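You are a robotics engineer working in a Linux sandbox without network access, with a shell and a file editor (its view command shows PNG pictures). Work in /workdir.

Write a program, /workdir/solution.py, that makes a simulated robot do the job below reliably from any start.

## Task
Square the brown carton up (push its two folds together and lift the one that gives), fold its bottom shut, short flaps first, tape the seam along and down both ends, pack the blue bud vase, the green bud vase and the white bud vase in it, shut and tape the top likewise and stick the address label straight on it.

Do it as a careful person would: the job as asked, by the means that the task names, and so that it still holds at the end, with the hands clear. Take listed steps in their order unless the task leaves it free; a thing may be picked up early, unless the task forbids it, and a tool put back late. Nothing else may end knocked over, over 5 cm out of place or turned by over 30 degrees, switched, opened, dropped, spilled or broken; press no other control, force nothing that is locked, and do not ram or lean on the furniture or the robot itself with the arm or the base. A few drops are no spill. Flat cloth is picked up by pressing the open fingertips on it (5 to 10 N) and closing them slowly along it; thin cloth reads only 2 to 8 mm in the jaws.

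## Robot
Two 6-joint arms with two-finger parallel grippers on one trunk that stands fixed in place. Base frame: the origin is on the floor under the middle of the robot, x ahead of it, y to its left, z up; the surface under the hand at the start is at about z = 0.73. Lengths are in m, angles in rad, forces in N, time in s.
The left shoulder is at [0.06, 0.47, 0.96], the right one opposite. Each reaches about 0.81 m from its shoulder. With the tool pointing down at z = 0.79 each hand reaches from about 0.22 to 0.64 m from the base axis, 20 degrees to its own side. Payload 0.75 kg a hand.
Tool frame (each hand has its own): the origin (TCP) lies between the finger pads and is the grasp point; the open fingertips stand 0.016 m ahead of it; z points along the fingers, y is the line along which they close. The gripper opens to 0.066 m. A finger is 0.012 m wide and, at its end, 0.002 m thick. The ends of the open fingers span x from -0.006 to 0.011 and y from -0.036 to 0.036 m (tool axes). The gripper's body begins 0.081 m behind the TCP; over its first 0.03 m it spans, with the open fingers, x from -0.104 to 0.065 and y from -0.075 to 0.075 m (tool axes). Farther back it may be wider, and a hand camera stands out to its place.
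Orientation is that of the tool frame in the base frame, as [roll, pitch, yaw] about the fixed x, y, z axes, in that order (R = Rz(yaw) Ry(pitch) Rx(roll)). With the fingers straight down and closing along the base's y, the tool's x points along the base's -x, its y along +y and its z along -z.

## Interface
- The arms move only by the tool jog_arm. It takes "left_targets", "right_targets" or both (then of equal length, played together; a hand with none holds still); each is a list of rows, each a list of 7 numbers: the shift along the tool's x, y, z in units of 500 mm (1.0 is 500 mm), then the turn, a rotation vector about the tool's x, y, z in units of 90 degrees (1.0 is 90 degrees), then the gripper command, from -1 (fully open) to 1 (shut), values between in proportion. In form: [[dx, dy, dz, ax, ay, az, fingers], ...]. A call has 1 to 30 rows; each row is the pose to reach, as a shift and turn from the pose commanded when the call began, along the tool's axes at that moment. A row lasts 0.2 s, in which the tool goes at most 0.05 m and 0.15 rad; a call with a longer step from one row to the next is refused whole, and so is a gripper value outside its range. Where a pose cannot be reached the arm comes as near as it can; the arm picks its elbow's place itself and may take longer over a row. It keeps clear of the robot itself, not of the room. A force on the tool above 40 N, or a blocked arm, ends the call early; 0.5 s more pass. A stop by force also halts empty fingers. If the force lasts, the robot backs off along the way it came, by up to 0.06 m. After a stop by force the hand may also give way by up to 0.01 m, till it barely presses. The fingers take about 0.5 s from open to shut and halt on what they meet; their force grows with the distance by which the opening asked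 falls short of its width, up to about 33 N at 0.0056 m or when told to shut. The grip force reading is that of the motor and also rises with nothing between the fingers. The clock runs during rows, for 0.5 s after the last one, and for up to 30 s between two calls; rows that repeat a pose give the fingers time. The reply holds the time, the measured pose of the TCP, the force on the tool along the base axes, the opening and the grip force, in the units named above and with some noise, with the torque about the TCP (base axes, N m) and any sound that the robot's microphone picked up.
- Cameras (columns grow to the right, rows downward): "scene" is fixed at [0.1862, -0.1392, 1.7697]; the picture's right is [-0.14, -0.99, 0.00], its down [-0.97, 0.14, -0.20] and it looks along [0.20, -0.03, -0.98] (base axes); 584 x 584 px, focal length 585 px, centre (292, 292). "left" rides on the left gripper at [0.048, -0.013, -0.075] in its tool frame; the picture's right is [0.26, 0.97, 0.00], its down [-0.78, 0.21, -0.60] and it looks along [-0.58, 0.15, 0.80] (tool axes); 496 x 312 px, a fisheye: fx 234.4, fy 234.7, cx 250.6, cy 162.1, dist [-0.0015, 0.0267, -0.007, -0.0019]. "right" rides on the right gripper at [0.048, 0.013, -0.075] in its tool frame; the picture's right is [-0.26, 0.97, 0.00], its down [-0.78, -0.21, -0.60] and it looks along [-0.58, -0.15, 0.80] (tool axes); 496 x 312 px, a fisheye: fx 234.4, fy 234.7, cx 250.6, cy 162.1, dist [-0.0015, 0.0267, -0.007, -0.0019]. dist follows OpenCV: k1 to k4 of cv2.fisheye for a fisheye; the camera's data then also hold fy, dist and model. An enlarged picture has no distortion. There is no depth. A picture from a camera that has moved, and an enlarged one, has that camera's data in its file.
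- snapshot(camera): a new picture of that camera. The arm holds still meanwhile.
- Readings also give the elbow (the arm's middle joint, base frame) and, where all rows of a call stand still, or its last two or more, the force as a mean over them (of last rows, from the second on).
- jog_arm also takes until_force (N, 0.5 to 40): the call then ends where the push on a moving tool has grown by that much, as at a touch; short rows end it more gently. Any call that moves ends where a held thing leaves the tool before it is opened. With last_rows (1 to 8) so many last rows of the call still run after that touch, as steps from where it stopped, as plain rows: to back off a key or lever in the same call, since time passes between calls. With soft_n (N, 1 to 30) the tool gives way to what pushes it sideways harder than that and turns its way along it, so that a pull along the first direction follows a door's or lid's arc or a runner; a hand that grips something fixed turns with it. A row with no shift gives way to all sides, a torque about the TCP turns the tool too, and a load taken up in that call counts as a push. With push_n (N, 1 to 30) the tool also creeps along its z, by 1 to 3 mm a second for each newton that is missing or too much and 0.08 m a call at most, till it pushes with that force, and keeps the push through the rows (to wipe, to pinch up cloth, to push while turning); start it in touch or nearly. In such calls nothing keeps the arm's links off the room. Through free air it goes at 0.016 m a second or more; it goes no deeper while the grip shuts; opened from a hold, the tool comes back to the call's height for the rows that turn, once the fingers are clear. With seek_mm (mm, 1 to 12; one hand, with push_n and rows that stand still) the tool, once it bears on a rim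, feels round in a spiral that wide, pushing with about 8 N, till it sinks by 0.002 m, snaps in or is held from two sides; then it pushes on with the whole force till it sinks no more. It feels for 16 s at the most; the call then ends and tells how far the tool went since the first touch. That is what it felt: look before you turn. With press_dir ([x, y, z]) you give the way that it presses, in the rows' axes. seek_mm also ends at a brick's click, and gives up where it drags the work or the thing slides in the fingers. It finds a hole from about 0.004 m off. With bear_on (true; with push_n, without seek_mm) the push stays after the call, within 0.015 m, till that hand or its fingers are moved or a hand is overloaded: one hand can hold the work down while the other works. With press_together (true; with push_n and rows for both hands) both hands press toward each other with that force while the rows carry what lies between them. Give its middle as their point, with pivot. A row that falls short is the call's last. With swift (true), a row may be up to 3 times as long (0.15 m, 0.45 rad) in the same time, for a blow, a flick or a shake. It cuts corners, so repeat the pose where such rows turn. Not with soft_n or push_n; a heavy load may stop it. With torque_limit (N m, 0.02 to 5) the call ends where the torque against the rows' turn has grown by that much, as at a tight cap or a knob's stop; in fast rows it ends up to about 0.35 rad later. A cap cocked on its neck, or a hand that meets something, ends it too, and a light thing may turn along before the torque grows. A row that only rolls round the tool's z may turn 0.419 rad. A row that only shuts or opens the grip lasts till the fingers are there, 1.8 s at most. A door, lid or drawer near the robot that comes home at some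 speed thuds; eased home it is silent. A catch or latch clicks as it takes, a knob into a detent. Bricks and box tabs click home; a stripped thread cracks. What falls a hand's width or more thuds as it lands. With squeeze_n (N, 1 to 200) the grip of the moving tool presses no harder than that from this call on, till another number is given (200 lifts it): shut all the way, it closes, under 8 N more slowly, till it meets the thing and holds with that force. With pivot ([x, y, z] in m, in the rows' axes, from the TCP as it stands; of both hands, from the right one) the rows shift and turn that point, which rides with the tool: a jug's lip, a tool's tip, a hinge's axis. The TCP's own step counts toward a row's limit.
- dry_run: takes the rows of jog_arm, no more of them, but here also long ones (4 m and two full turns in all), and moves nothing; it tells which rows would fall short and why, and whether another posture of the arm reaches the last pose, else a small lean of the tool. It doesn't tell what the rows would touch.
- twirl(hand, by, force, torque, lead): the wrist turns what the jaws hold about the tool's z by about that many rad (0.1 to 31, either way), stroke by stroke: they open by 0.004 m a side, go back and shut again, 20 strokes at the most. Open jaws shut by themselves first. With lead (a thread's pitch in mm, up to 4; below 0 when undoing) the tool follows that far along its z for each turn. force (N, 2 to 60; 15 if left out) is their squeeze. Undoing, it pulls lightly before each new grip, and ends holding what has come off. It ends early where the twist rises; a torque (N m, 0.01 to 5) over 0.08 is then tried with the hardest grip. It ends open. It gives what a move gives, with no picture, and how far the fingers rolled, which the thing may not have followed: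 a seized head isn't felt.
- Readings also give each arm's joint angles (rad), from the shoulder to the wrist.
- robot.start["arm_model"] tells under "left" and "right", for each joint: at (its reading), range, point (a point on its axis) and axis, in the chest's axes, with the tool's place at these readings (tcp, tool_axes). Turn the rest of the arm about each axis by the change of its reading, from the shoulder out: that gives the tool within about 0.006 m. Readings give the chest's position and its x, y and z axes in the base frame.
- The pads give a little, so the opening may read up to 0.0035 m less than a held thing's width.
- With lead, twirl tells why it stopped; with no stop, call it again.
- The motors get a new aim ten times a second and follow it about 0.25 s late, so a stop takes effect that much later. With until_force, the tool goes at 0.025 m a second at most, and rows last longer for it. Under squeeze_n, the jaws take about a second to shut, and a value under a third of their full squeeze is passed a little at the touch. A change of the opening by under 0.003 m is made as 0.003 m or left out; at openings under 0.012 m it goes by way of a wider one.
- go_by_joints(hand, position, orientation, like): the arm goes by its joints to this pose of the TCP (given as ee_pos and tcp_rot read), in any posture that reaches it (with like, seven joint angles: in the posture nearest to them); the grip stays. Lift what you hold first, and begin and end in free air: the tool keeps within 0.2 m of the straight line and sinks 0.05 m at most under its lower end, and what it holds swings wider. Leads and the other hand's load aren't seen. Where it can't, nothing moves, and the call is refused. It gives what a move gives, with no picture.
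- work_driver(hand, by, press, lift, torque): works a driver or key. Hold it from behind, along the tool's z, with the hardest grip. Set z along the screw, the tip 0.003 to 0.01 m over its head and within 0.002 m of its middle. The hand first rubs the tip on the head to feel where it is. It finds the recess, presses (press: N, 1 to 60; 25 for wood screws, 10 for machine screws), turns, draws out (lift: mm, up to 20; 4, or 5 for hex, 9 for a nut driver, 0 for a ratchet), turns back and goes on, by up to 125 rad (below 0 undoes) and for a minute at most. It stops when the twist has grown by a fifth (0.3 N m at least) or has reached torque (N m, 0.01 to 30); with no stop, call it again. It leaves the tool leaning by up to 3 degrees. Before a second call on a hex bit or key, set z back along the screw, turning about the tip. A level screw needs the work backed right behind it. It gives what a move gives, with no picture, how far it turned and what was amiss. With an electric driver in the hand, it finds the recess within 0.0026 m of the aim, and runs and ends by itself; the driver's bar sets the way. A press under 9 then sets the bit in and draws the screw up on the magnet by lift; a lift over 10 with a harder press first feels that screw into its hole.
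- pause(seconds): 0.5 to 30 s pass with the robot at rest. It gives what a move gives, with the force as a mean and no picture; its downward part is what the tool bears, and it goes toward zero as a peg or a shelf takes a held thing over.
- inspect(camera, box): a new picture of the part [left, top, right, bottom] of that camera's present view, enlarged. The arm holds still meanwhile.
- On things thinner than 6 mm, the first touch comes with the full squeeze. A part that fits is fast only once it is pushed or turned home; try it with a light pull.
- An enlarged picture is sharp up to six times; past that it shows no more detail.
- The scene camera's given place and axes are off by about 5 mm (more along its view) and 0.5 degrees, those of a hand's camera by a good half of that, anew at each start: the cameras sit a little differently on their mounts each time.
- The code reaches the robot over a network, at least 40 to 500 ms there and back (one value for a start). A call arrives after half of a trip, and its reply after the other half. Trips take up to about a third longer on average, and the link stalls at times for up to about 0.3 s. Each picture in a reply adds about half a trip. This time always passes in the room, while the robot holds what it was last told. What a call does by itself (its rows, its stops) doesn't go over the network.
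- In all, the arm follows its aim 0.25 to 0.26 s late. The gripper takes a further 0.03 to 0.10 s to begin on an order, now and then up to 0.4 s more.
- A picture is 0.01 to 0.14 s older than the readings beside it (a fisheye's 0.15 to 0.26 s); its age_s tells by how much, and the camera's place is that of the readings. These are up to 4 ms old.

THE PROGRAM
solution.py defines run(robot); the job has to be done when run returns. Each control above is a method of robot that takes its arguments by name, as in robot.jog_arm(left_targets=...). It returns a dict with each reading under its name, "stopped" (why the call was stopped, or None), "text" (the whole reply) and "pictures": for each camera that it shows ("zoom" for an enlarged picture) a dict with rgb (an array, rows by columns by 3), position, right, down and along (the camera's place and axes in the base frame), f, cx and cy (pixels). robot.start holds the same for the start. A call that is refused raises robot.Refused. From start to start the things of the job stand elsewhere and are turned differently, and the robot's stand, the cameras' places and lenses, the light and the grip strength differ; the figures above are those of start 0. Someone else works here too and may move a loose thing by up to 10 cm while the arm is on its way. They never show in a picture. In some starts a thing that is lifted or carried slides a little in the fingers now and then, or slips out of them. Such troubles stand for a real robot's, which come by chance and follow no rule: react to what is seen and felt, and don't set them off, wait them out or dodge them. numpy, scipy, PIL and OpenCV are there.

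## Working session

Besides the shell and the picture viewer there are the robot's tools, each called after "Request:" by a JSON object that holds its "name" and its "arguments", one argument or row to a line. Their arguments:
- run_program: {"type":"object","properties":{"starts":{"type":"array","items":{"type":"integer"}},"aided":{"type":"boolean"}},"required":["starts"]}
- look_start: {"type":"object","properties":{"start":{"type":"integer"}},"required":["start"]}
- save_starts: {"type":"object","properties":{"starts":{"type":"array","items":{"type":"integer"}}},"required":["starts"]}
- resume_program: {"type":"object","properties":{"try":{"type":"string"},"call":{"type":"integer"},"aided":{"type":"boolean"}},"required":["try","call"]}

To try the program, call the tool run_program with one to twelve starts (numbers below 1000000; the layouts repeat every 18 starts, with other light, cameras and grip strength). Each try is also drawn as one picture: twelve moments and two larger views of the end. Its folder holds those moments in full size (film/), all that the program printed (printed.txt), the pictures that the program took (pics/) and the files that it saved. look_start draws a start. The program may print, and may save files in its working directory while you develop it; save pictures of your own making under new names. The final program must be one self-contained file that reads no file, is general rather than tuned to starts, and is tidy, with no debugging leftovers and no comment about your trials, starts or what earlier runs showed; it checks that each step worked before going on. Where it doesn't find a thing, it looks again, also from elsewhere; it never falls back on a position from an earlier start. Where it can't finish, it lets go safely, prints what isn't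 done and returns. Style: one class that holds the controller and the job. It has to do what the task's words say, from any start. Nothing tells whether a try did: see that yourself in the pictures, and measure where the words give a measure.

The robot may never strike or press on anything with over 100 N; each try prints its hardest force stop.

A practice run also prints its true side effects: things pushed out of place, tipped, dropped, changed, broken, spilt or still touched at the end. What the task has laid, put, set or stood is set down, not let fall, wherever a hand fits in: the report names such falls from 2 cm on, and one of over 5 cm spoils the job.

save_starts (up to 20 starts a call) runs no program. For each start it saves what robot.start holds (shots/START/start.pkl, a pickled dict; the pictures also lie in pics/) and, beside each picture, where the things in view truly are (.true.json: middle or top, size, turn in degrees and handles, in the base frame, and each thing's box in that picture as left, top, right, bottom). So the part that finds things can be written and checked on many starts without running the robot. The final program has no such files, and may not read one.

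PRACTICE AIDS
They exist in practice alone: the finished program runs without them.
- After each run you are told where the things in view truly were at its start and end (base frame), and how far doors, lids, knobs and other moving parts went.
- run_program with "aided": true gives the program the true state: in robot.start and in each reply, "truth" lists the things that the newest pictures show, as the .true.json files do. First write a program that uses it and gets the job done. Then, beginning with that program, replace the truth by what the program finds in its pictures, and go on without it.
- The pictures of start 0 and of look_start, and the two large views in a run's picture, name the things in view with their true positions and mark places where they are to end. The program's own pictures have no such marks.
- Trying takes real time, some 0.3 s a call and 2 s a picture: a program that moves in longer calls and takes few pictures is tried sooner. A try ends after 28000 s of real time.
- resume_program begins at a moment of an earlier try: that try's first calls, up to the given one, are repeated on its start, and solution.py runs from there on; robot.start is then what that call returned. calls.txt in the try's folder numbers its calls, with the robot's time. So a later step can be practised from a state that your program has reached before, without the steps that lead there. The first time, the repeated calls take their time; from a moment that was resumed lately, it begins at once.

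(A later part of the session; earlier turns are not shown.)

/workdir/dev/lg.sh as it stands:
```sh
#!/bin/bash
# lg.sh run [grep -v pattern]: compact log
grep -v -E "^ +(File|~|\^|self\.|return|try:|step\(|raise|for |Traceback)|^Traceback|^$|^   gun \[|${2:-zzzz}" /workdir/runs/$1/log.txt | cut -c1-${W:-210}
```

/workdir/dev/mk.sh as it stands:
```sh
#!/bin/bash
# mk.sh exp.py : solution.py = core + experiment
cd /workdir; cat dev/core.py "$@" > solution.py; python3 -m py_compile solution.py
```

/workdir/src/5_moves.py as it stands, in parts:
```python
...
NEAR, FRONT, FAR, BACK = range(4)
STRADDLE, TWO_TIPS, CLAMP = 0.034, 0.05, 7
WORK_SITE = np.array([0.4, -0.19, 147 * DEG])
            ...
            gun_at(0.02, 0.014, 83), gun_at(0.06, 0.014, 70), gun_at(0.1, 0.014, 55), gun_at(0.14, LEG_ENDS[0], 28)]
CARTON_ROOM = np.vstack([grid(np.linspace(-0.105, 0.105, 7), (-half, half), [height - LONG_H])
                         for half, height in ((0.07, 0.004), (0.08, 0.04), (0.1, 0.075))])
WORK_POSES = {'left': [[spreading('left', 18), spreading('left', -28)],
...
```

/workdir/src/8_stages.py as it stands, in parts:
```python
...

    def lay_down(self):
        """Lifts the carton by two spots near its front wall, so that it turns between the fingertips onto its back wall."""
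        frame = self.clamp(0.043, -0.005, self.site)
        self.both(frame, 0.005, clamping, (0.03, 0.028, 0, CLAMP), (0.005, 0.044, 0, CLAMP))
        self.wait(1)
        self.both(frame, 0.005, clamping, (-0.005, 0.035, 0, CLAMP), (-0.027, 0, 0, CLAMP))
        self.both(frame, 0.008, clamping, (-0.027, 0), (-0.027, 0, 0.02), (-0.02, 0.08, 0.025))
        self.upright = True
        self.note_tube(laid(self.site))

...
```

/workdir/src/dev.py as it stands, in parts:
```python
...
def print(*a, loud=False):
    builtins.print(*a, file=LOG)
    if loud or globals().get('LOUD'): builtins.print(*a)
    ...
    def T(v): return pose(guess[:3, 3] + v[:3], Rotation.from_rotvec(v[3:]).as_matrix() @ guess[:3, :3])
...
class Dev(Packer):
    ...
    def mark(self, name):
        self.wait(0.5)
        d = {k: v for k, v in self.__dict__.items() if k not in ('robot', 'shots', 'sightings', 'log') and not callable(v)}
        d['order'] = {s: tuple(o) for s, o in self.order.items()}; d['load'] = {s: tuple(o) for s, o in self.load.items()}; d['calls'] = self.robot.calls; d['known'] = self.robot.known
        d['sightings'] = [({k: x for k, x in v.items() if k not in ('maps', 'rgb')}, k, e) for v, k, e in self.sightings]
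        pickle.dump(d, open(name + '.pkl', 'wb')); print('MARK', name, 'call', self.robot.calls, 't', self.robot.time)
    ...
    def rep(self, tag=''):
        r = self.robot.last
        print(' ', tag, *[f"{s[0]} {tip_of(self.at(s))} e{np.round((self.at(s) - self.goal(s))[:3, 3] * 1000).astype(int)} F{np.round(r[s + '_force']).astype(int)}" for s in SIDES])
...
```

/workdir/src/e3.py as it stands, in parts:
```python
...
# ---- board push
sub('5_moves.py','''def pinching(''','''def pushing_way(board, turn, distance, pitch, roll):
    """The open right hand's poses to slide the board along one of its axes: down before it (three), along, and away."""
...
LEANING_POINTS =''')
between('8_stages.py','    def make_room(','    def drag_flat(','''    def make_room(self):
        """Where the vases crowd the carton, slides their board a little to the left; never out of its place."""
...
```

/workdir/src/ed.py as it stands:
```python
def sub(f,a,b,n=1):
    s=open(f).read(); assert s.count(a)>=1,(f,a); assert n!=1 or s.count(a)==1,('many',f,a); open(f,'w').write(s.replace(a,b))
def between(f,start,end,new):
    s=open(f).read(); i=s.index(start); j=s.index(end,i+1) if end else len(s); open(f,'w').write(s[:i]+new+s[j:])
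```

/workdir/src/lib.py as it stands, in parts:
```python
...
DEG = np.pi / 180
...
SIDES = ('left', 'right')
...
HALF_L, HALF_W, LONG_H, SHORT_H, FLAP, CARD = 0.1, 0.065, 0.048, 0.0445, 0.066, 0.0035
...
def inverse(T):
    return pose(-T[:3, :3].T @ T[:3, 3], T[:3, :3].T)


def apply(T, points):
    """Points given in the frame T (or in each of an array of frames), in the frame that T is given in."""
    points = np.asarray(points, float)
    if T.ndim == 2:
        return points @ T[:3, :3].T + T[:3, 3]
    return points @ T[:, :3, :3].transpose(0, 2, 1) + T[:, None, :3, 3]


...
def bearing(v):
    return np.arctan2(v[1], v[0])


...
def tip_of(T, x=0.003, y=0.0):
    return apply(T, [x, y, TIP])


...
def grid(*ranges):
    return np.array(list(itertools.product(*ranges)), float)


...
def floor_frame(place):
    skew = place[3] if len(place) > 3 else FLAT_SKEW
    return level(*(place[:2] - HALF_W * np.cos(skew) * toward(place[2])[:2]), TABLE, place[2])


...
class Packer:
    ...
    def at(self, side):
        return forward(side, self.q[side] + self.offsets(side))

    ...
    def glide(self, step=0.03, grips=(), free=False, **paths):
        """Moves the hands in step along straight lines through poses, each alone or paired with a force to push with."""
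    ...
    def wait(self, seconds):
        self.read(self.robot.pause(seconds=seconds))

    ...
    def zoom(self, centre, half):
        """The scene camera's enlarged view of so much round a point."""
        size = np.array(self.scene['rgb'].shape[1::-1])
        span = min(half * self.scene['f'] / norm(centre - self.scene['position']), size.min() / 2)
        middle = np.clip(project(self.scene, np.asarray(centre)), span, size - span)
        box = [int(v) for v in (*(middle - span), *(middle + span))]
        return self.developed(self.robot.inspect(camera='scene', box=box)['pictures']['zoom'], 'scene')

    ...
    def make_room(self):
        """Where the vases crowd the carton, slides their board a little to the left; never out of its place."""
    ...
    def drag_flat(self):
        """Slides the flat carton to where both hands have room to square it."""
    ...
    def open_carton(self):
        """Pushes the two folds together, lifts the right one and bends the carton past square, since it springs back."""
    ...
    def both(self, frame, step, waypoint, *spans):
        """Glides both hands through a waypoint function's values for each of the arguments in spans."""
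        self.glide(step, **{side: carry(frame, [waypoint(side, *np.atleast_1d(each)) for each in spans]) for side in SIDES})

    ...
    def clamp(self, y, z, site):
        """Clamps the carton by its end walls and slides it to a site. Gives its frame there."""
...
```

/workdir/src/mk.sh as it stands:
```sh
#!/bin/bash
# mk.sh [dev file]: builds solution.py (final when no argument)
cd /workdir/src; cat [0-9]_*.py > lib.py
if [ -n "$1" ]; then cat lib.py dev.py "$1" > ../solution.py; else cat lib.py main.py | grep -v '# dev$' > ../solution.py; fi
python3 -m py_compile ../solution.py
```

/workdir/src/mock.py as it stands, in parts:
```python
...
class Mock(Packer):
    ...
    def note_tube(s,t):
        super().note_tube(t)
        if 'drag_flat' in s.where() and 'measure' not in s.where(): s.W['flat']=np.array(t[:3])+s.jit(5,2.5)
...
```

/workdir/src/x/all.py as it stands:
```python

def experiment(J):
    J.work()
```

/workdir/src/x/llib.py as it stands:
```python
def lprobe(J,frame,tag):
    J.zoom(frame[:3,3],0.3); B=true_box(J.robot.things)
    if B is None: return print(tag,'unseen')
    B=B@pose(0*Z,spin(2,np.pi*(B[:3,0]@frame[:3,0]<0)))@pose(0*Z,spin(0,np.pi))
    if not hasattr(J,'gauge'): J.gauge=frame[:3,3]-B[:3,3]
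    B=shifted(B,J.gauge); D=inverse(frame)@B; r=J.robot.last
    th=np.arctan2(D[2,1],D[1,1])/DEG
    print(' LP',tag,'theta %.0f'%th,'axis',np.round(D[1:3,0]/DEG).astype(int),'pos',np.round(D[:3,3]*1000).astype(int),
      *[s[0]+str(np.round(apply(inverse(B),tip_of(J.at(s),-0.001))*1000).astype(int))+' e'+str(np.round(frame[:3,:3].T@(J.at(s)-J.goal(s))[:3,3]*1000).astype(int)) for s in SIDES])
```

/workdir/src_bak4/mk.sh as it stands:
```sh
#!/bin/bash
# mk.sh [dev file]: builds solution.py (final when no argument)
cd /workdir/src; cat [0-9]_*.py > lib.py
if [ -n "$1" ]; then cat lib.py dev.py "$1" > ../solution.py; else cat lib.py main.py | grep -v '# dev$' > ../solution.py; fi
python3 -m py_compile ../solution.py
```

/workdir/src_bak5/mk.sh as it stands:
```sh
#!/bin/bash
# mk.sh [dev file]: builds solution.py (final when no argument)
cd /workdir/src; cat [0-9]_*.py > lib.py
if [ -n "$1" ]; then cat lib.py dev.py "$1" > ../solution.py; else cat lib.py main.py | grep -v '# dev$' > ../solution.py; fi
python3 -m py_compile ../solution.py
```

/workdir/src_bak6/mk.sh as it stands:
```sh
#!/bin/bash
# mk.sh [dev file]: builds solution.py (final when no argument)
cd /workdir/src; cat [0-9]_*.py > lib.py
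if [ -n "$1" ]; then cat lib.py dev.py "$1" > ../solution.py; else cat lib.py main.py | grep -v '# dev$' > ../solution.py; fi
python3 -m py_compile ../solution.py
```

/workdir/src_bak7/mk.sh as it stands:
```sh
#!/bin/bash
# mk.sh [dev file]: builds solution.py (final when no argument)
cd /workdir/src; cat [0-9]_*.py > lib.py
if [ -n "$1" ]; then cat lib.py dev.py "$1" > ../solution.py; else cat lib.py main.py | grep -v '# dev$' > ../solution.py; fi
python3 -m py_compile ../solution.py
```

```bash
cd /workdir; W=200 dev/lg.sh 123_start4029 | sed -n '/STEP 6/,/STEP 7/p'; cat src/t46.py | head -40; cat src/t45.py
```

```text
STEP 6 turning the carton over
   watch [0.0, 0.0, 0.0, 0.44, 0.59]
   box [ 0.403 -0.166] [142.231  90.606  89.804  85.898  90.468  84.791] [] 0.6946107784431138
   still [0.778 0.477] [ 0.224 -0.287  0.     0.     0.     0.998] 0.917910447761194
   tube [ 0.365 -0.175] [-28.    91.41] 0.8414634146341463
   hold (90, 0, 38)
   lies [ 0.96  -0.415 -0.853] 0.9516129032258065
   pinch 0.0036
   box [ 0.4   -0.169] [141.657  90.229   0.192  -1.255   0.906  -7.397] [] 0.856
 [974] after:  
MARK m7 call 658 t 975.0
STEP 7 spreading the top flaps
from t_util import *
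import sys,re,os
def nums(l): return np.array([float(x) for x in re.findall(r'-?\d+\.?\d*(?:e-?\d+)?',l)])
for d in sorted(sum((glob.glob('/workdir/runs/%s_start*'%r) for r in sys.argv[1:]),[])):
    L=open(d+'/log.txt',errors='ignore').read().split('\n'); out=d[-9:]; step=0; flat=site=None
    for l in L:
        if l.startswith('STEP'): step=int(l.split()[1])
        if l.startswith('   dragged'): n=nums(l); flat=(n[3:6]+n[6:9])*[.001,.001,DEG]
        if l.startswith('   site'): site=nums(l)[:3]
        if l.startswith('   tube') and step==1 and flat is not None:
            n=nums(l); G=floor_frame(flat); F=floor_frame(np.r_[n[:2],n[2:4]*DEG]); D=inverse(G)@F
            out+=' | sq %s %.0f skew %.0f'%(np.round(D[:2,3]*1000).astype(int),bearing(D[:3,0])/DEG,n[3])
        if l.startswith('   tube') and step==6:
            n=nums(l); out+=' | laid %s %.0f'%(np.round(apply(inverse(standing(site,False)),[*n[:2],0])[:2]*1000).astype(int),wrap(n[2]*DEG+np.pi-site[2])/DEG)
            if os.path.exists(d+'/m6.pkl'):
                s=pickle.load(open(d+'/m6.pkl','rb')); P=np.vstack([apply(T,brick(0*Z,h)) for T,h in s['blocks']['feeder']]); P=apply(inverse(standing(site,False)),P); P=P[np.abs(P[:,0])<0.11]
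                out+=' feeder %.3f'%(P[:,1].max() if len(P) else -1)
        if l.startswith('   box') and step in(2,6) and ('laid' in out or step==2): n=nums(l); out+=' stood %s %.0f sk%.0f fl%s'%(np.round((n[:2]-site[:2])*1000).astype(int),n[2]-site[2]/DEG,n[3],np.round(n[[5,7]]).astype(int))
    print(out)
from t_util import *
import sys
run,tag,side=sys.argv[1:4]; a,b=int(sys.argv[4]),int(sys.argv[5])
D=pickle.load(open(f'/workdir/runs/{run}/shots.pkl','rb'))
L=[l for l in D['log'] if tag in l[5] and l[0][0] in side]
for k,(s,how,q,o,F,t,m) in list(enumerate(L))[a:b]:
    off=D['errors'][ERRORS[s]][:6]; T=forward(s,q+off); G=forward(s,o[0]+off)
    print(k,s[0],how[:3],tip_of(T),'e',np.round((T-G)[:3,3]*1000).astype(int),'sent',np.round((o[3]-forward(s,q))[:3,3]*1000).astype(int),'push',o[2].round(0),'F',F[:3].round(0),'|F| %.0f'%norm(F[:3]),'q',q.round(2))
```

```bash
cd /workdir/src; python3 t46.py 101 104 118 123 | cut -c1-200; python3 t45.py 123_start4029 turning lr 0 60 | grep jog | cut -c1-130
```

```text
start4000 | sq [6 1] 0 skew 92 stood [0 4] -1 sk90 fl[ 0 -5] | laid [ -3 -30] 0 feeder -0.184 stood [1 0] -0 sk91 fl[-1 -3]
start4001 | sq [3 0] 0 skew 91 stood [1 1] -1 sk90 fl[-1 -3] | laid [ -1 -51] -0 feeder -0.300 stood [ 4 -1] -0 sk90 fl[ 0 -3]
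start4002 | sq [ 2 -2] 1 skew 91 stood [3 0] -1 sk89 fl[-1 -2] | laid [  1 -31] 0 feeder -0.237 stood [-1  3] -0 sk90 fl[-1 -2]
start4003 | sq [7 1] -1 skew 92 stood [4 0] 0 sk90 fl[-2 -4] | laid [  0 -34] 0 feeder -0.148 stood [2 0] -0 sk90 fl[ 0 -3]
start4004 | sq [ 5 -3] 0 skew 92 stood [2 0] -0 sk88 fl[-1  0] | laid [  0 -31] 1 feeder -0.236 stood [0 2] -0 sk89 fl[ 0 -3]
start4005 | sq [7 0] 0 skew 92 stood [3 0] -1 sk90 fl[ 0 -4] | laid [ -1 -33] 1 feeder -0.323 stood [-2  0] -0 sk90 fl[ 0 -2]
start4006 | sq [ 2 -4] 0 skew 91 stood [ 3 -2] -0 sk88 fl[-1 -6]
start4007 | sq [ 15 -23] -17 skew 93 stood [-3  0] -0 sk89 fl[ 0 -3]
start4008 | sq [5 0] 1 skew 92 stood [2 2] -1 sk90 fl[ 0 -7] | laid [ -1 -29] 1 feeder -0.102 stood [0 0] -0 sk91 fl[ 0 -5]
start4009 | sq [ 6 -2] 2 skew 92 stood [-1  2] -0 sk90 fl[ 0 -4] | laid [ -2 -30] 1 feeder -0.156 stood [ 0 -1] -0 sk90 fl[-1 -4]
start4010 | sq [ 4 -2] -1 skew 92 stood [1 0] -0 sk90 fl[ 0 -5] | laid [103  12] 14 feeder -0.231 stood [ 1 -2] 1 sk90 fl[ -2 -14]
start4011 | sq [ 1 -1] 1 skew 92 stood [-3  3] -0 sk90 fl[-2 -3] | laid [ 4 -6] -1 feeder -0.165 stood [0 0] -1 sk89 fl[ 0 -1]
start4012 | sq [ 5 -2] 0 skew 92 stood [0 0] 0 sk90 fl[ 0 -7] | laid [  4 -92] 2 feeder -0.252 stood [-2  1] -0 sk89 fl[ 1 -4]
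start4013 | sq [4 1] 1 skew 92 stood [1 2] -1 sk90 fl[-2 -2] | laid [ -2 -53] 1 feeder -0.201 stood [2 2] -1 sk91 fl[ 1 -2]
start4014 | sq [ 1 -1] 1 skew 92 stood [3 2] 0 sk89 fl[-1 -3]
start4015 | sq [7 0] -0 skew 91 stood [-1  2] -0 sk90 fl[-1 -3] | laid [ -2 -31] 1 feeder -0.168 stood [2 1] 0 sk91 fl[-1 -5]
start4016 | sq [ 6 -2] 1 skew 92 stood [-39 -43] -40 sk88 fl[ 0 -5] stood [-33 -41] -38 sk88 fl[2 0] stood [-46 -58] -38 sk87 fl[-6 -6] stood [-2  4] -2 sk91 fl[-1 -5] | laid [ -4 -33] 2 feeder -0.226
start4017 | sq [ 4 -3] 1 skew 92 stood [-3  2] -1 sk90 fl[ 0 -5] | laid [ -3 -32] -4 feeder -0.212 stood [0 0] -0 sk91 fl[ 1 -4]
start4018 | sq [ 5 -4] 0 skew 92 stood [2 0] -0 sk90 fl[ 0 -4] | laid [ -1 -32] 1 feeder -0.177 stood [1 1] -1 sk90 fl[ 1 -4]
start4019 | sq [ 2 -1] -0 skew 92 stood [ 1 -1] -0 sk90 fl[ 1 -3]
start4020 | sq [5 2] 0 skew 92 stood [-1  1] -1 sk90 fl[-2 -2] | laid [  0 -31] -0 feeder -0.237 stood [ 4 -1] -0 sk90 fl[ 0 -4]
start4021 | sq [ 2 -2] -1 skew 92 stood [1 3] 0 sk89 fl[-1 -5] | laid [ 0 11] 1 feeder -0.148 stood [ 4 -2] -0 sk91 fl[ 1 -5]
start4022 | sq [5 0] 0 skew 92 stood [ 1 -1] -1 sk89 fl[ 0 -2] | laid [ -1 -58] -1 feeder -0.235 stood [ 4 -2] 0 sk89 fl[ 1 -4]
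start4023 | sq [ 8 -2] 1 skew 92 stood [1 2] -1 sk90 fl[-1 -2] | laid [ -3 -32] 0 feeder -0.324 stood [1 1] 0 sk91 fl[ 0 -2]
start4024 | sq [ 1 -2] 1 skew 91 stood [2 1] -1 sk89 fl[-1 -7] | laid [  0 -73] -1 feeder -0.181 stood [ 4 -2] -0 sk89 fl[-1 -2]
start4025 | sq [ 19 -33] -22 skew 93 stood [-1  3] 0 sk87 fl[ -1 -11]
start4026 | sq [ 6 -2] 1 skew 92 stood [1 2] -1 sk90 fl[-3 -8] | laid [-11 -65] -5 feeder -0.101 | laid [ -7 -64] -5 feeder -0.101 stood [21 29] -2 sk91 fl[87 90] | laid [ -7 -65] -5 feeder -0.101 sto
start4027 | sq [3 0] -0 skew 92 stood [0 1] 0 sk90 fl[-1 -7] | laid [ -2 -30] 1 feeder -0.156 stood [ 1 -1] -0 sk91 fl[ 0 -4]
start4028 | sq [ 5 -1] -1 skew 92 stood [ 1 -1] -1 sk89 fl[-1 -8] | laid [  0 -32] -0 feeder -0.229 stood [0 0] -0 sk90 fl[-1 -3]
start4029 | sq [ 4 -3] 0 skew 92 stood [0 1] 0 sk89 fl[-1 -7] | laid [24 25] 10 feeder -0.163 stood [0 1] -0 sk90 fl[-1 -7]
14 l jog [0.173 0.233 0.984] e [-1  1  0] sent [0 1 5] push [0. 0. 0.] F [ 5. -9.  2.] |F| 10 q [ 1.1  -0.34  2.13  0.    1.36 -0.
16 r jog [ 0.166 -0.251  0.985] e [ 0 -1 -1] sent [-1  0  1] push [0. 0. 0.] F [1. 1. 3.] |F| 3 q [ 1.1  -0.33  2.12  0.    1.36  
20 l jog [ 0.278 -0.118  0.868] e [ 0 -1  1] sent [ 1 -5  8] push [0. 0. 0.] F [-2. 10.  3.] |F| 11 q [ 1.3   0.64  1.4  -0.65  0.
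21 r jog [ 0.462 -0.278  0.865] e [-1  0 -1] sent [5 3 6] push [0. 0. 0.] F [-12.  -2.   2.] |F| 12 q [ 0.18  0.55  1.57  0.65  1.
22 l jog [ 0.282 -0.126  0.837] e [-1  0  1] sent [ 3 -5  8] push [0. 0. 0.] F [-4. 13.  3.] |F| 14 q [ 1.3   0.72  1.36 -0.69  0.
23 r jog [ 0.472 -0.273  0.836] e [ 0  1 -1] sent [4 2 6] push [0. 0. 0.] F [-12.  -3.   3.] |F| 13 q [ 0.18  0.64  1.52  0.65  1.
24 l jog [ 0.293 -0.137  0.836] e [-1 -3 -1] sent [14 -2 15] push [ 6. -4.  0.] F [-11.  14.   3.] |F| 19 q [ 1.28  0.76  1.28 -0.
25 r jog [ 0.462 -0.266  0.839] e [ 1 -1  2] sent [-7 12 17] push [-6.  4.  0.] F [22. -3. -7.] |F| 23 q [ 0.2   0.6   1.58  0.67 
26 l jog [ 0.288 -0.139  0.836] e [-2 -1 -1] sent [13 -4 15] push [ 6. -4.  0.] F [-12.  23.   3.] |F| 26 q [ 1.29  0.77  1.28 -0.
27 r jog [ 0.456 -0.271  0.838] e [ 0 -1  2] sent [-5 11 17] push [-6.  4.  0.] F [22. -3. -5.] |F| 23 q [ 0.19  0.59  1.62  0.68 
28 l jog [ 0.322 -0.107  0.886] e [8 1 1] sent [ 3 -3 34] push [ 6. -4.  0.] F [  3. -11.  -5.] |F| 12 q [ 1.21  0.62  1.37 -0.54 
29 r jog [ 0.471 -0.231  0.887] e [-8  9  1] sent [1 3 5] push [-6.  4.  0.] F [-7. -2.  2.] |F| 7 q [ 0.27  0.6   1.43  0.67  1.3
30 l jog [ 0.341 -0.085  0.846] e [ 7 -2  4] sent [2 1 3] push [ 6. -4.  0.] F [ 0. -3.  4.] |F| 5 q [ 1.16  0.64  1.48 -0.64  0.4
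31 r jog [ 0.488 -0.204  0.843] e [-11  11   1] sent [4 4 6] push [-6.  4.  0.] F [-13.  -4.   2.] |F| 14 q [ 0.31  0.74  1.32  0.
32 l jog [ 0.31  -0.074  0.921] e [ 1 -1  0] sent [ 0 -4 33] push [0. 0. 0.] F [ 0.  0. -7.] |F| 7 q [ 1.21  0.46  1.52 -0.49  0.5
33 r jog [ 0.514 -0.236  0.922] e [0 0 0] sent [ 3  0 27] push [0. 0. 0.] F [-1.  1. -8.] |F| 8 q [ 0.24  0.67  1.16  0.64  1.51 -
35 r jog [ 0.516 -0.237  0.925] e [ 1 -1  4] sent [ 2  1 23] push [0. 0. 0.] F [-0. -0. -5.] |F| 5 q [ 0.24  0.66  1.16  0.64  1.5
41 r jog [ 0.307 -0.275  0.871] e [0 0 0] sent [-1  0 -1] push [0. 0. 0.] F [1. 0. 5.] |F| 5 q [ 0.3  -0.11  2.74  1.79  0.62 -0.9
42 r jog [ 0.329 -0.231  0.877] e [-1 -1 -2] sent [ 5  4 12] push [0. 0. 0.] F [ 1. -2. -8.] |F| 9 q [ 0.47 -0.04  2.61  1.86  0.5
43 r jog [ 0.333 -0.229  0.886] e [2 2 7] sent [1 2 3] push [0. 0. 0.] F [ 1. -0.  2.] |F| 2 q [ 0.47 -0.06  2.6   1.86  0.51 -0.8
44 r jog [ 0.444 -0.109  0.866] e [ 3  5 17] sent [ -2  -3 -14] push [0. 0. 0.] F [ 9.  8. 22.] |F| 25 q [ 0.8   0.73  1.06 -0.08 
45 r jog [ 0.44  -0.112  0.848] e [ 0  2 -1] sent [1 0 4] push [0. 0. 0.] F [-1.  1.  3.] |F| 3 q [ 0.8   0.76  1.07 -0.08  1.38  
46 r jog [ 0.438 -0.115  0.938] e [ 1  2 -1] sent [ 1 -2 24] push [0. 0. 0.] F [13. 14.  1.] |F| 19 q [ 0.78  0.52  1.18 -0.06  1.
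49 l jog [0.173 0.235 0.984] e [-2  3  0] sent [ 0 -1  5] push [0. 0. 0.] F [ 1. -1. -1.] |F| 2 q [ 1.1  -0.35  2.13  0.    1.36 -
52 r jog [ 0.165 -0.251  0.987] e [-2  0  0] sent [-1  0  5] push [0. 0. 0.] F [3. 7. 1.] |F| 8 q [ 1.1  -0.34  2.12  0.    1.36  
```

```bash
cd /workdir/src; cat x/llib.py - > x/l2.py <<'EOF'
STATE='125_start4029/lay'
F=10
def experiment(J):
    frame = J.clamp(0.04, -0.005, J.site); 
    J.both(frame,0.005,clamping,(0.04,-0.005,0,F)); lprobe(J,frame,'clamp')
    J.both(frame,0.005,clamping,(0.035,0.034,0,F),(0.015,0.05,0,F)); J.rep()
    for k in range(5): lprobe(J,frame,k); J.wait(1)
    for sp in [(0,0.038),(-0.027,0.028),(-0.027,0.01),(-0.027,-0.005)]:
        J.both(frame,0.005,clamping,(*sp,0,F)); lprobe(J,frame,sp)
    J.both(frame, 0.008, clamping, (-0.027, -0.005), (-0.027, 0, 0.02), (-0.02, 0.08, 0.025)); lprobe(J,frame,'end')
LOUD=1
EOF
./mk.sh x/l2.py
```

```text
(no output)
```

Request:
{"name": "resume_program", "arguments": {
  "try": "125_start4029",
  "call": 594,
  "aided": true
}}

```text
start 4029: the program ran to its end; ended at 930 s after 34 calls; force stops 0; side effects: none; picture: runs/126_start4029/film.png
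truly, at the start (base frame, m): brown carton middle [0.435, -0.218, 0.732], turned -91.0 degrees; bud vase middle [0.379, 0.144, 0.777], turned 8.0 degrees; brown carton inside top [0.393, -0.217, 0.798], turned -91.0 degrees; bud vase middle [0.285, 0.123, 0.777], turned 8.0 degrees; bud vase middle [0.348, 0.053, 0.777], turned 8.0 degrees; address label middle [0.496, 0.048, 0.805], turned -96.0 degrees; brown carton left bottom flap middle [0.358, -0.181, 0.738], turned to 0.0 degrees (shut 90.0, open 0.0); vase board middle [0.337, 0.095, 0.736], turned -172.0 degrees; brown carton front bottom flap middle [0.354, -0.216, 0.732], turned to 0.0 degrees (shut 90.0, open 0.0); brown carton left wall middle [0.436, -0.182, 0.738], turned to 2.0 degrees (shut 90.0, open 0.0); label feeder middle [0.528, 0.045, 0.767], turned -96.0 degrees; brown carton back bottom flap middle [0.352, -0.346, 0.74], turned to 0.0 degrees (shut 90.0, open 0.0); brown carton left top flap middle [0.513, -0.183, 0.738], turned to 0.0 degrees (shut 90.0, open 0.0); brown carton back wall middle [0.433, -0.347, 0.74], turned to 178.0 degrees (shut 90.0, open 0.0); brown carton front top flap middle [0.516, -0.219, 0.732], turned to 0.0 degrees (shut 90.0, open 0.0); brown carton back top flap middle [0.515, -0.348, 0.74], turned to 0.0 degrees (shut 90.0, open 0.0)
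truly, at the end (base frame, m): brown carton middle [0.414, -0.141, 0.865], turned -38.0 degrees; bud vase middle [0.377, 0.182, 0.777], turned 7.0 degrees; brown carton inside top [0.44, -0.108, 0.799], turned -38.0 degrees; bud vase middle [0.283, 0.162, 0.777], turned 7.0 degrees; bud vase middle [0.345, 0.092, 0.777], turned 7.0 degrees; address label middle [0.496, 0.048, 0.805], turned -96.0 degrees; brown carton right wall middle [0.495, -0.204, 0.798], turned to 89.4 degrees (shut 90.0, open 0.0); brown carton left wall middle [0.334, -0.079, 0.798], turned to 89.4 degrees (shut 90.0, open 0.0); brown carton right top flap middle [0.447, -0.265, 0.799], turned to 0.0 degrees (shut 90.0, open 0.0); brown carton left top flap middle [0.287, -0.14, 0.798], turned to -0.0 degrees (shut 90.0, open 0.0); brown carton left bottom flap middle [0.388, -0.064, 0.799], turned to 89.9 degrees (shut 90.0, open 0.0); brown carton front top flap middle [0.364, -0.205, 0.865], turned to 1.3 degrees (shut 90.0, open 0.0); brown carton front bottom flap middle [0.444, -0.103, 0.832], turned to 90.2 degrees (shut 90.0, open 0.0); brown carton back bottom flap middle [0.444, -0.104, 0.765], turned to 90.2 degrees (shut 90.0, open 0.0); leaflet middle [0.722, -0.292, 0.863], turned -97.0 degrees; brown carton back wall middle [0.415, -0.142, 0.732], turned to 90.6 degrees (shut 90.0, open 0.0)
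truly, parts that move: brown carton left bottom flap turns from 90 (shut) to 0 (open) degrees: 0 at the start, 0 to 90 on the way, 89.9 at the end; brown carton front bottom flap turns from 90 (shut) to 0 (open) degrees: 0 at the start, 0 to 90.3 on the way, 90.2 at the end; brown carton left wall turns from 90 (shut) to 0 (open) degrees: 2 at the start, 2 to 89.4 on the way, 89.4 at the end; brown carton back bottom flap turns from 90 (shut) to 0 (open) degrees: 0 at the start, 0 to 90.4 on the way, 90.2 at the end; brown carton left top flap turns from 90 (shut) to 0 (open) degrees: 0 at the start, 0 to 0 on the way, -0 at the end; brown carton back wall turns from 90 (shut) to 0 (open) degrees: 178 at the start, 90.6 to 178 on the way, 90.6 at the end; brown carton front top flap turns from 90 (shut) to 0 (open) degrees: 0 at the start, 0 to 1.4 on the way, 1.3 at the end; brown carton back top flap turns from 90 (shut) to 0 (open) degrees: 0 at the start, 0 to 0.4 on the way, 0.4 at the end
   still [0.619 0.062] [ 0.24  -0.198  0.     0.     0.     0.551] 0.7902097902097902
 LP clamp theta -0 axis [0 0] pos [0 0 0] l[105  44  -6] e[ 2  3 -1] r[-104   42   -5] e[0 2 0]
   l [ 0.303 -0.122  0.891] e[-5 -6  0] F[ -6 -12  -4] r [ 0.472 -0.25   0.892] e[-2 -2  1] F[ -3 -12   0]
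 LP 0 theta 76 axis [ 1 -1] pos [ 0  4 10] l[104  44  -6] e[0 7 0] r[-103   42   -5] e[0 2 1]
 LP 1 theta 81 axis [ 1 -1] pos [-1  8  8] l[104  44  -6] e[ 1  7 -1] r[-103   42   -5] e[0 2 1]
 LP 2 theta 81 axis [ 1 -1] pos [0 7 9] l[104  44  -7] e[1 7 0] r[-103   42   -6] e[0 2 1]
 LP 3 theta 81 axis [ 1 -1] pos [0 7 9] l[104  44  -6] e[1 7 0] r[-103   42   -6] e[0 2 1]
 LP 4 theta 81 axis [ 1 -1] pos [0 7 9] l[104  44  -6] e[1 7 0] r[-103   42   -5] e[0 1 1]
 LP (0, 0.038) theta 82 axis [ 0 -1] pos [-1 -8 -4] l[105  44  -7] e[ 1  6 -2] r[-103   42   -5] e[0 3 1]
 LP (-0.027, 0.028) theta 82 axis [ 0 -1] pos [ -1 -34 -15] l[104  44  -7] e[ 0  6 -3] r[-104   42   -6] e[0 4 0]
 LP (-0.027, 0.01) theta 83 axis [0 0] pos [  0 -33 -32] l[103  44  -6] e[0 6 1] r[-104   42   -5] e[-1  4  0]
 LP (-0.027, -0.005) theta 90 axis [0 0] pos [  0 -29 -46] l[103  41  -7] e[0 5 0] r[-105   42   -5] e[-1  3  2]
 LP end theta 90 axis [0 0] pos [  0 -30 -46] l[129 125  -9] e[ 1  0 -1] r[-129  125  -10] e[0 0 0]
end 929.5 calls 628 real 25 step 6 MB 158
```

```bash
cd /workdir/src; sed -i "s#125_start4029/lay#124_start4024/lay#" x/l2.py; ./mk.sh x/l2.py
```

```text
(no output)
```

Request:
{"name": "resume_program", "arguments": {
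  "try": "124_start4024",
  "call": 529,
  "aided": true
}}

```text
start 4024: the program ran to its end; ended at 824 s after 34 calls; force stops 0; side effects: none; picture: runs/127_start4024/film.png
truly, at the start (base frame, m): brown carton middle [0.365, -0.179, 0.732], turned -77.0 degrees; bud vase middle [0.392, 0.193, 0.777], turned -6.0 degrees; brown carton inside top [0.324, -0.188, 0.798], turned -77.0 degrees; bud vase middle [0.295, 0.196, 0.777], turned -6.0 degrees; bud vase middle [0.34, 0.112, 0.777], turned -6.0 degrees; address label middle [0.503, 0.055, 0.805], turned -90.0 degrees; brown carton left wall middle [0.358, -0.145, 0.738], turned to 2.0 degrees (shut 90.0, open 0.0); brown carton left bottom flap middle [0.282, -0.162, 0.738], turned to 0.0 degrees (shut 90.0, open 0.0); brown carton left top flap middle [0.433, -0.128, 0.738], turned to 0.0 degrees (shut 90.0, open 0.0); brown carton front bottom flap middle [0.286, -0.197, 0.732], turned to 0.0 degrees (shut 90.0, open 0.0); brown carton front top flap middle [0.445, -0.161, 0.732], turned to 0.0 degrees (shut 90.0, open 0.0); vase board middle [0.339, 0.156, 0.736], turned 174.0 degrees; brown carton back wall middle [0.394, -0.306, 0.74], turned to 178.0 degrees (shut 90.0, open 0.0); label feeder middle [0.535, 0.055, 0.767], turned -90.0 degrees; brown carton back bottom flap middle [0.314, -0.324, 0.74], turned to 0.0 degrees (shut 90.0, open 0.0); brown carton back top flap middle [0.473, -0.288, 0.74], turned to 0.0 degrees (shut 90.0, open 0.0)
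truly, at the end (base frame, m): brown carton middle [0.413, -0.145, 0.865], turned -38.0 degrees; bud vase middle [0.396, 0.233, 0.777], turned -6.0 degrees; brown carton inside top [0.438, -0.112, 0.799], turned -38.0 degrees; bud vase middle [0.3, 0.235, 0.777], turned -6.0 degrees; bud vase middle [0.344, 0.152, 0.777], turned -6.0 degrees; address label middle [0.503, 0.055, 0.805], turned -90.0 degrees; brown carton right wall middle [0.494, -0.208, 0.799], turned to 88.9 degrees (shut 90.0, open 0.0); brown carton left wall middle [0.333, -0.083, 0.798], turned to 88.9 degrees (shut 90.0, open 0.0); brown carton right top flap middle [0.446, -0.269, 0.799], turned to 0.0 degrees (shut 90.0, open 0.0); brown carton left top flap middle [0.285, -0.144, 0.798], turned to -0.0 degrees (shut 90.0, open 0.0); brown carton left bottom flap middle [0.387, -0.068, 0.799], turned to 90.0 degrees (shut 90.0, open 0.0); brown carton front top flap middle [0.362, -0.209, 0.865], turned to 0.9 degrees (shut 90.0, open 0.0); brown carton front bottom flap middle [0.442, -0.107, 0.832], turned to 90.4 degrees (shut 90.0, open 0.0); leaflet middle [0.708, -0.245, 0.863], turned -94.0 degrees; brown carton back bottom flap middle [0.444, -0.109, 0.765], turned to 90.4 degrees (shut 90.0, open 0.0); brown carton back wall middle [0.414, -0.146, 0.732], turned to 91.1 degrees (shut 90.0, open 0.0)
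truly, parts that move: brown carton left wall turns from 90 (shut) to 0 (open) degrees: 2 at the start, 2 to 89 on the way, 88.9 at the end; brown carton left bottom flap turns from 90 (shut) to 0 (open) degrees: 0 at the start, 0 to 92.9 on the way, 90 at the end; brown carton left top flap turns from 90 (shut) to 0 (open) degrees: 0 at the start, 0 to 0 on the way, -0 at the end; brown carton front bottom flap turns from 90 (shut) to 0 (open) degrees: 0 at the start, 0 to 90.4 on the way, 90.4 at the end; brown carton front top flap turns from 90 (shut) to 0 (open) degrees: 0 at the start, 0 to 0.9 on the way, 0.9 at the end; brown carton back wall turns from 90 (shut) to 0 (open) degrees: 178 at the start, 91.1 to 178 on the way, 91.1 at the end; brown carton back bottom flap turns from 90 (shut) to 0 (open) degrees: 0 at the start, 0 to 90.6 on the way, 90.4 at the end; brown carton back top flap turns from 90 (shut) to 0 (open) degrees: 0 at the start, 0 to 0.2 on the way, 0.2 at the end
   still [ 0.354 -1.112] [-0.02   1.102  0.     0.     0.     0.   ] 0.9473684210526315
 LP clamp theta 0 axis [-1  0] pos [0 0 0] l[102  41  -4] e[-1  0  2] r[-103   41   -5] e[1 2 0]
   l [ 0.306 -0.12   0.891] e[-2 -4  0] F[ -4 -13  -3] r [ 0.471 -0.25   0.891] e[-3 -1 -1] F[ -4 -10   0]
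 LP 0 theta 66 axis [0 0] pos [ 0 -5 13] l[102  44  -8] e[-1  4  0] r[-102   44   -5] e[ 1  3 -1]
 LP 1 theta 80 axis [0 1] pos [0 3 7] l[103  44  -8] e[-1  4  0] r[-101   45   -6] e[ 2  3 -1]
 LP 2 theta 87 axis [0 1] pos [0 8 6] l[102  44  -9] e[-1  4  0] r[-102   44   -7] e[ 1  2 -1]
 LP 3 theta 87 axis [0 1] pos [0 8 6] l[102  45  -9] e[-1  4  1] r[-102   44   -6] e[ 1  2 -1]
 LP 4 theta 86 axis [0 1] pos [1 8 6] l[102  46  -9] e[-1  4  3] r[-102   45   -6] e[ 1  2 -1]
 LP (0, 0.038) theta 87 axis [-1  0] pos [-1 -6 -6] l[102  44  -9] e[-1  4 -1] r[-102   44   -6] e[ 1  3 -1]
 LP (-0.027, 0.028) theta 86 axis [0 0] pos [  0 -34 -17] l[102  45  -9] e[-1  5 -1] r[-102   44   -7] e[2 2 0]
 LP (-0.027, 0.01) theta 86 axis [0 1] pos [  1 -33 -32] l[102  45  -9] e[-1  5  4] r[-102   45   -6] e[1 2 0]
 LP (-0.027, -0.005) theta 90 axis [0 0] pos [  1 -31 -44] l[103  40  -8] e[0 4 1] r[-103   43   -6] e[2 2 3]
 LP end theta 90 axis [0 0] pos [  1 -31 -46] l[127 124 -11] e[ 0  0 -3] r[-130  125  -11] e[0 0 0]
end 823.6 calls 563 real 24 step 6 MB 158
```

```bash
cd /workdir/src; python3 - <<'EOF'
from ed import *
between('8_stages.py','    def lay_down(self):','        self.upright = True\n        self.note_tube(laid','''    def lay_down(self):
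        """Lifts the carton by two spots near its front wall, so that it turns between the fingertips onto its back wall."""
        frame = self.clamp(0.037, -0.005, self.site)
        self.both(frame, 0.005, clamping, *[(y, z, 0, LIFTING_CLAMP) for y, z in ((0.037, -0.005), (0.032, 0.034), (0.012, 0.049))])
        self.wait(5)
        self.both(frame, 0.005, clamping, *[(y, z, 0, LIFTING_CLAMP) for y, z in ((0, 0.037), (-0.021, 0.027), (-0.021, 0.005))])
        self.both(frame, 0.005, clamping, (-0.027, -0.004, 0, LIFTING_CLAMP), (-0.027, -0.004))
        self.both(frame, 0.008, clamping, (-0.027, 0, 0.02), (-0.02, 0.08, 0.025))
''')
sub('5_moves.py','STRADDLE, TWO_TIPS, CLAMP = 0.034, 0.05, 7','STRADDLE, TWO_TIPS = 0.034, 0.05\nCLAMP, LIFTING_CLAMP = 7, 10')
sub('5_moves.py','''CARTON_ROOM = np.vstack([grid(np.linspace(-0.105, 0.105, 7), (-half, half), [height - LONG_H])
                         for half, height in ((0.07, 0.004), (0.08, 0.04), (0.1, 0.075))])''','''CARTON_ROOM = np.vstack([grid(np.linspace(-0.105, 0.105, 9), (-half, half), [height - LONG_H])
                         for half, height in ((0.086, 0.004), (0.088, 0.04), (0.1, 0.075))])''')
EOF
sed -n '/def lay_down/,/note_tube/p' 8_stages.py; cat ed.py; ./mk.sh x/all.py; OMP_NUM_THREADS=1 OPENBLAS_NUM_THREADS=1 timeout 550 python3 mock.py 0:18 2>&1 | cut -c1-230
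```

```text
    def lay_down(self):
        """Lifts the carton by two spots near its front wall, so that it turns between the fingertips onto its back wall."""
        frame = self.clamp(0.037, -0.005, self.site)
        self.both(frame, 0.005, clamping, *[(y, z, 0, LIFTING_CLAMP) for y, z in ((0.037, -0.005), (0.032, 0.034), (0.012, 0.049))])
        self.wait(5)
        self.both(frame, 0.005, clamping, *[(y, z, 0, LIFTING_CLAMP) for y, z in ((0, 0.037), (-0.021, 0.027), (-0.021, 0.005))])
        self.both(frame, 0.005, clamping, (-0.027, -0.004, 0, LIFTING_CLAMP), (-0.027, -0.004))
        self.both(frame, 0.008, clamping, (-0.027, 0, 0.02), (-0.02, 0.08, 0.025))
        self.upright = True
        self.note_tube(laid(self.site))
def sub(f,a,b,n=1):
    s=open(f).read(); assert s.count(a)>=1,(f,a); assert n!=1 or s.count(a)==1,('many',f,a); open(f,'w').write(s.replace(a,b))
def between(f,start,end,new):
    s=open(f).read(); i=s.index(start); j=s.index(end,i+1) if end else len(s); open(f,'w').write(s[:i]+new+s[j:])
4 | body 0.022 shut_and_tape/place_box
5 | feeder 0.001 square/open_carton
6 | body 0.022 shut_short/spread/place_box
8 | body 0.017 shut_short/spread/place_box/clamp/bring
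9 | vase -0.002 square/open_carton | gun -0.004 square/open_carton
12 | body 0.003 shut_and_tape/take_gun
14 | vase -0.002 square/open_carton | wrist 0.072 square/open_carton
15 | body 0.023 g_flat/measure_tube/measure_flat/tour/travel
n 18 failed 0 time 15 {'arms': [-0.029, -0.022, -0.018], 'limit': [0.063, 0.085, 0.118], 'wrist': [0.072, 0.154, 0.206], 'elbow': [0.302, 0.314, 0.468], 'body': [0.003, 0.021, 0.039], 'easel': [0.032, 0.039, 0.06], 'vase': [-0.002
```

```bash
cd /workdir; cp -r src src_bak8; W=200 dev/lg.sh 123_start4025 | sed -n '/STEP 1 /,/STEP 2/p'; cd src; python3 t45.py 123_start4025 squaring lr 0 200 | grep jog | tail -32 | cut -c1-175
```

```text
STEP 1 squaring the carton
   watch [0.0, 0.0, 0.0, 0.0, 0.0]
   room 0.006021708287160146 (0, 58, 0) 0.010889749956061167
   slid [0.002 0.03 ] -0.1345786118420978
   slid [0.003 0.041] -0.3899040606405224
   margin -1.0 0.010988462214804063
   lies [ 0.025  0.146 -0.142] 0.9924812030075187
   dragged [ 414.176 -395.585  -62.976] [ 364. -288.  -78.] [1.774 1.503 0.655]
   margin 0.010210923775639136 0.010988462214804063
   lies [ 0.22  -0.371 -0.024] 1.0
   touch [-0.102  0.     0.002] [ 0.228 -0.001  0.009]
   36 [-0.103  0.     0.   ] [ 0.2   -0.002  0.082] 0.3137722628481161
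   tube [ 0.324 -0.245] [-99.288  93.391] 0.7955271565495208
 [282] after:  
MARK m2 call 165 t 284.5
STEP 2 standing the carton
13 r jog [0.333 0.001 0.736] e [ 4 -1  1] sent [-1  6  4] push [0. 0. 0.] F [ -8. -13.   7.] |F| 16 q [ 0.96  0.74  1.67  0.84  0.35 -1.28]
14 r jog [ 0.328 -0.017  0.823] e [ 0 -2 -1] sent [ 6  6 27] push [0. 0. 0.] F [-0. -0. -8.] |F| 8 q [ 0.94  0.5   1.74  0.6   0.49 -1.03]
19 r jog [ 0.425 -0.418  0.763] e [-1 -1  0] sent [ 0 -1  0] push [0. 0. 0.] F [4. 1. 4.] |F| 6 q [ 0.17  0.43  2.01 -0.04  0.68 -0.28]
20 r jog [ 0.424 -0.418  0.747] e [-2 -1 -1] sent [ 2 -1  1] push [0. 0. 0.] F [-0. -0.  5.] |F| 5 q [ 0.17  0.48  2.01 -0.04  0.64 -0.28]
21 r jog [ 0.427 -0.419  0.743] e [ 0 -2  5] sent [-4 -1 -9] push [-0. -0. -6.] F [ 2.  0. 27.] |F| 27 q [ 0.16  0.48  2.02 -0.04  0.62 -0.28]
22 r jog [ 0.37  -0.311  0.743] e [0 0 5] sent [ 1  4 -5] push [ 0.  2. -6.] F [-13. -12.  23.] |F| 29 q [ 0.49  0.44  2.1  -0.04  0.57  0.31]
23 r jog [ 0.369 -0.31   0.794] e [-1  1  1] sent [ 9  4 15] push [0. 0. 0.] F [-4.  0. -9.] |F| 10 q [ 0.49  0.3   2.09 -0.03  0.73  0.31]
37 l jog [0.163 0.247 0.986] e [-2  3  0] sent [ 0 -1  6] push [0. 0. 0.] F [ 2. -4. -1.] |F| 5 q [ 1.1  -0.35  2.13  0.    1.37  0.  ]
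40 l jog [ 0.328 -0.112  0.769] e [ 2  2 -1] sent [ 0 -4  6] push [0. 0. 0.] F [-1.  3.  6.] |F| 7 q [1.1  0.88 1.25 0.26 0.47 1.08]
41 r jog [ 0.398 -0.43   0.78 ] e [ 1 -1  0] sent [-1  1  0] push [0. 0. 0.] F [ 3. -1.  4.] |F| 6 q [-0.05  0.37  2.09  0.38  0.79 -0.54]
42 l jog [ 0.328 -0.113  0.745] e [1 1 0] sent [ 3 -7  8] push [0. 0. 0.] F [-7. 13.  6.] |F| 16 q [1.1  0.93 1.24 0.3  0.43 1.03]
43 r jog [ 0.394 -0.43   0.755] e [-2 -1  0] sent [2 0 0] push [0. 0. 0.] F [1. 0. 5.] |F| 5 q [-0.05  0.44  2.09  0.41  0.73 -0.58]
44 l jog [ 0.328 -0.116  0.73 ] e [ 2 -1  4] sent [ 1 -5  5] push [0. 0. 0.] F [-9. 16.  9.] |F| 21 q [1.1  0.97 1.22 0.33 0.4  1.  ]
45 r jog [ 0.394 -0.43   0.742] e [-2 -1  5] sent [ 6  0 -4] push [0. 0. 0.] F [-11.  -3.  26.] |F| 29 q [-0.05  0.48  2.09  0.44  0.7  -0.61]
46 l jog [ 0.326 -0.111  0.759] e [ 0  0 -1] sent [ 5 -7 33] push [0. 0. 0.] F [  8. -17.  -8.] |F| 20 q [1.1  0.89 1.26 0.3  0.44 1.05]
47 r jog [ 0.399 -0.442  0.77 ] e [-1  0 -1] sent [11 -2 15] push [0. 0. 0.] F [-3.  1. -8.] |F| 8 q [-0.08  0.41  2.07  0.38  0.79 -0.58]
48 l jog [ 0.327 -0.113  0.744] e [ 1  0 -1] sent [ 3 -6 10] push [0. 0. 0.] F [-7. 14.  7.] |F| 17 q [1.1  0.93 1.24 0.31 0.43 1.02]
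49 r jog [ 0.399 -0.437  0.761] e [0 0 0] sent [-1  2  0] push [0. 0. 0.] F [ 4. -0.  5.] |F| 7 q [-0.07  0.43  2.08  0.4   0.75 -0.59]
50 l jog [ 0.328 -0.117  0.734] e [1 0 0] sent [ 2 -6  9] push [0. 0. 0.] F [-7. 15.  6.] |F| 18 q [1.1  0.97 1.21 0.31 0.42 1.02]
51 r jog [ 0.396 -0.426  0.751] e [ 0  1 -1] sent [-1  1  1] push [0. 0. 0.] F [ 4. -1.  5.] |F| 7 q [-0.04  0.45  2.09  0.42  0.71 -0.59]
52 l jog [ 0.329 -0.123  0.732] e [0 1 0] sent [ 1 -6  8] push [0. 0. 0.] F [-10.  17.   5.] |F| 20 q [1.1  0.99 1.16 0.3  0.45 1.05]
53 r jog [ 0.393 -0.416  0.75 ] e [ 0  0 -1] sent [ 5  2 11] push [0. 0. 0.] F [10. -1. -6.] |F| 12 q [-0.01  0.45  2.1   0.43  0.71 -0.56]
54 l jog [ 0.329 -0.123  0.73 ] e [ 1  1 -2] sent [ 0 -9 13] push [ 1. -4. -1.] F [-2.  7.  6.] |F| 9 q [1.1  1.   1.16 0.29 0.45 1.05]
55 r jog [ 0.391 -0.413  0.75 ] e [-3  2 -1] sent [ 1 10 11] push [-2.  9. -0.] F [  8. -11.  -8.] |F| 15 q [-0.    0.45  2.1   0.43  0.71 -0.56]
56 l jog [ 0.329 -0.123  0.73 ] e [ 0  1 -2] sent [  0 -10  13] push [ 1. -4. -1.] F [-2.  8.  8.] |F| 12 q [1.1  1.   1.16 0.3  0.44 1.05]
57 r jog [ 0.386 -0.388  0.823] e [-2  2  3] sent [ 1 14 10] push [-3. 12. -5.] F [  0. -12.  -3.] |F| 12 q [ 0.07  0.24  2.1   0.37  0.88 -0.4 ]
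58 l jog [ 0.327 -0.121  0.738] e [ 0  0 -3] sent [  7 -11  39] push [ 1. -4. -1.] F [  7. -12. -14.] |F| 20 q [1.09 0.94 1.35 0.97 0.22 0.37]
59 r jog [ 0.363 -0.288  0.875] e [-2  1  1] sent [-5  2 -9] push [ -1.   5. -22.] F [-5. -7. 15.] |F| 17 q [ 0.37  0.12  2.06  0.35  0.93 -0.05]
60 r jog [ 0.361 -0.282  0.87 ] e [-3  6 -1] sent [ -5   0 -11] push [ -1.   5. -22.] F [-8. -8. 18.] |F| 21 q [ 0.62  0.17  1.96 -0.12  1.01  0.48]
61 l jog [0.294 0.03  0.901] e [ 0 -1  1] sent [ 1  0 19] push [0. 0. 0.] F [  7. -12.  -5.] |F| 14 q [1.   0.24 1.9  0.4  0.48 0.88]
62 r jog [ 0.345 -0.207  0.835] e [ 1 -9  1] sent [-3  9 -8] push [  0.  -1. -12.] F [-12. -22.  19.] |F| 31 q [ 0.81  0.36  1.83 -0.14  1.01  0.68]
63 r jog [ 0.365 -0.289  0.922] e [ 0 -1  0] sent [ 4  3 17] push [0. 0. 0.] F [-0. -0. -8.] |F| 8 q [ 0.61  0.1   1.88 -0.14  1.18  0.46]
```

```bash
cd /workdir/src; grep MARK ../runs/123_start4025/log.txt | head -3; cat > x/q1.py <<'EOF'
STATE='123_start4025/m1'
def qprobe(J,G,tag):
    J.zoom(G[:3,3]+0.05*Z,0.3); T={t['name']:t for t in J.robot.things}
    out=[]
    for n in ('brown carton','brown carton left wall','brown carton right wall','brown carton back wall'):
        if n in T: out.append(n[13:17]+str(np.round(apply(inverse(G),T[n]['centre'])*1000).astype(int))+' %.1f'%(T[n].get('yaw',0)-bearing(G[:3,0])/DEG)+' now %s'%T[n].get('now'))
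    print(' QP',tag,*out,*[s[0]+str(np.round(apply(inverse(G),tip_of(J.at(s),0.002))*1000).astype(int)) for s in SIDES])
def experiment(J):
    J.make_room(); J.drag_flat(); J.mark('sq')
    G=floor_frame(J.tube); glide=J.glide; n=[0]
    def g(*a,**k):
        glide(*a,**k); n[0]+=1
        if J.lifted: qprobe(J,G,n[0])
    J.glide=g
    J.open_carton()
    del J.glide
LOUD=1
EOF
./mk.sh x/q1.py
```

```text
MARK m0 call 1 t 1.1
MARK m1 call 73 t 100.1
MARK m2 call 165 t 284.5
```

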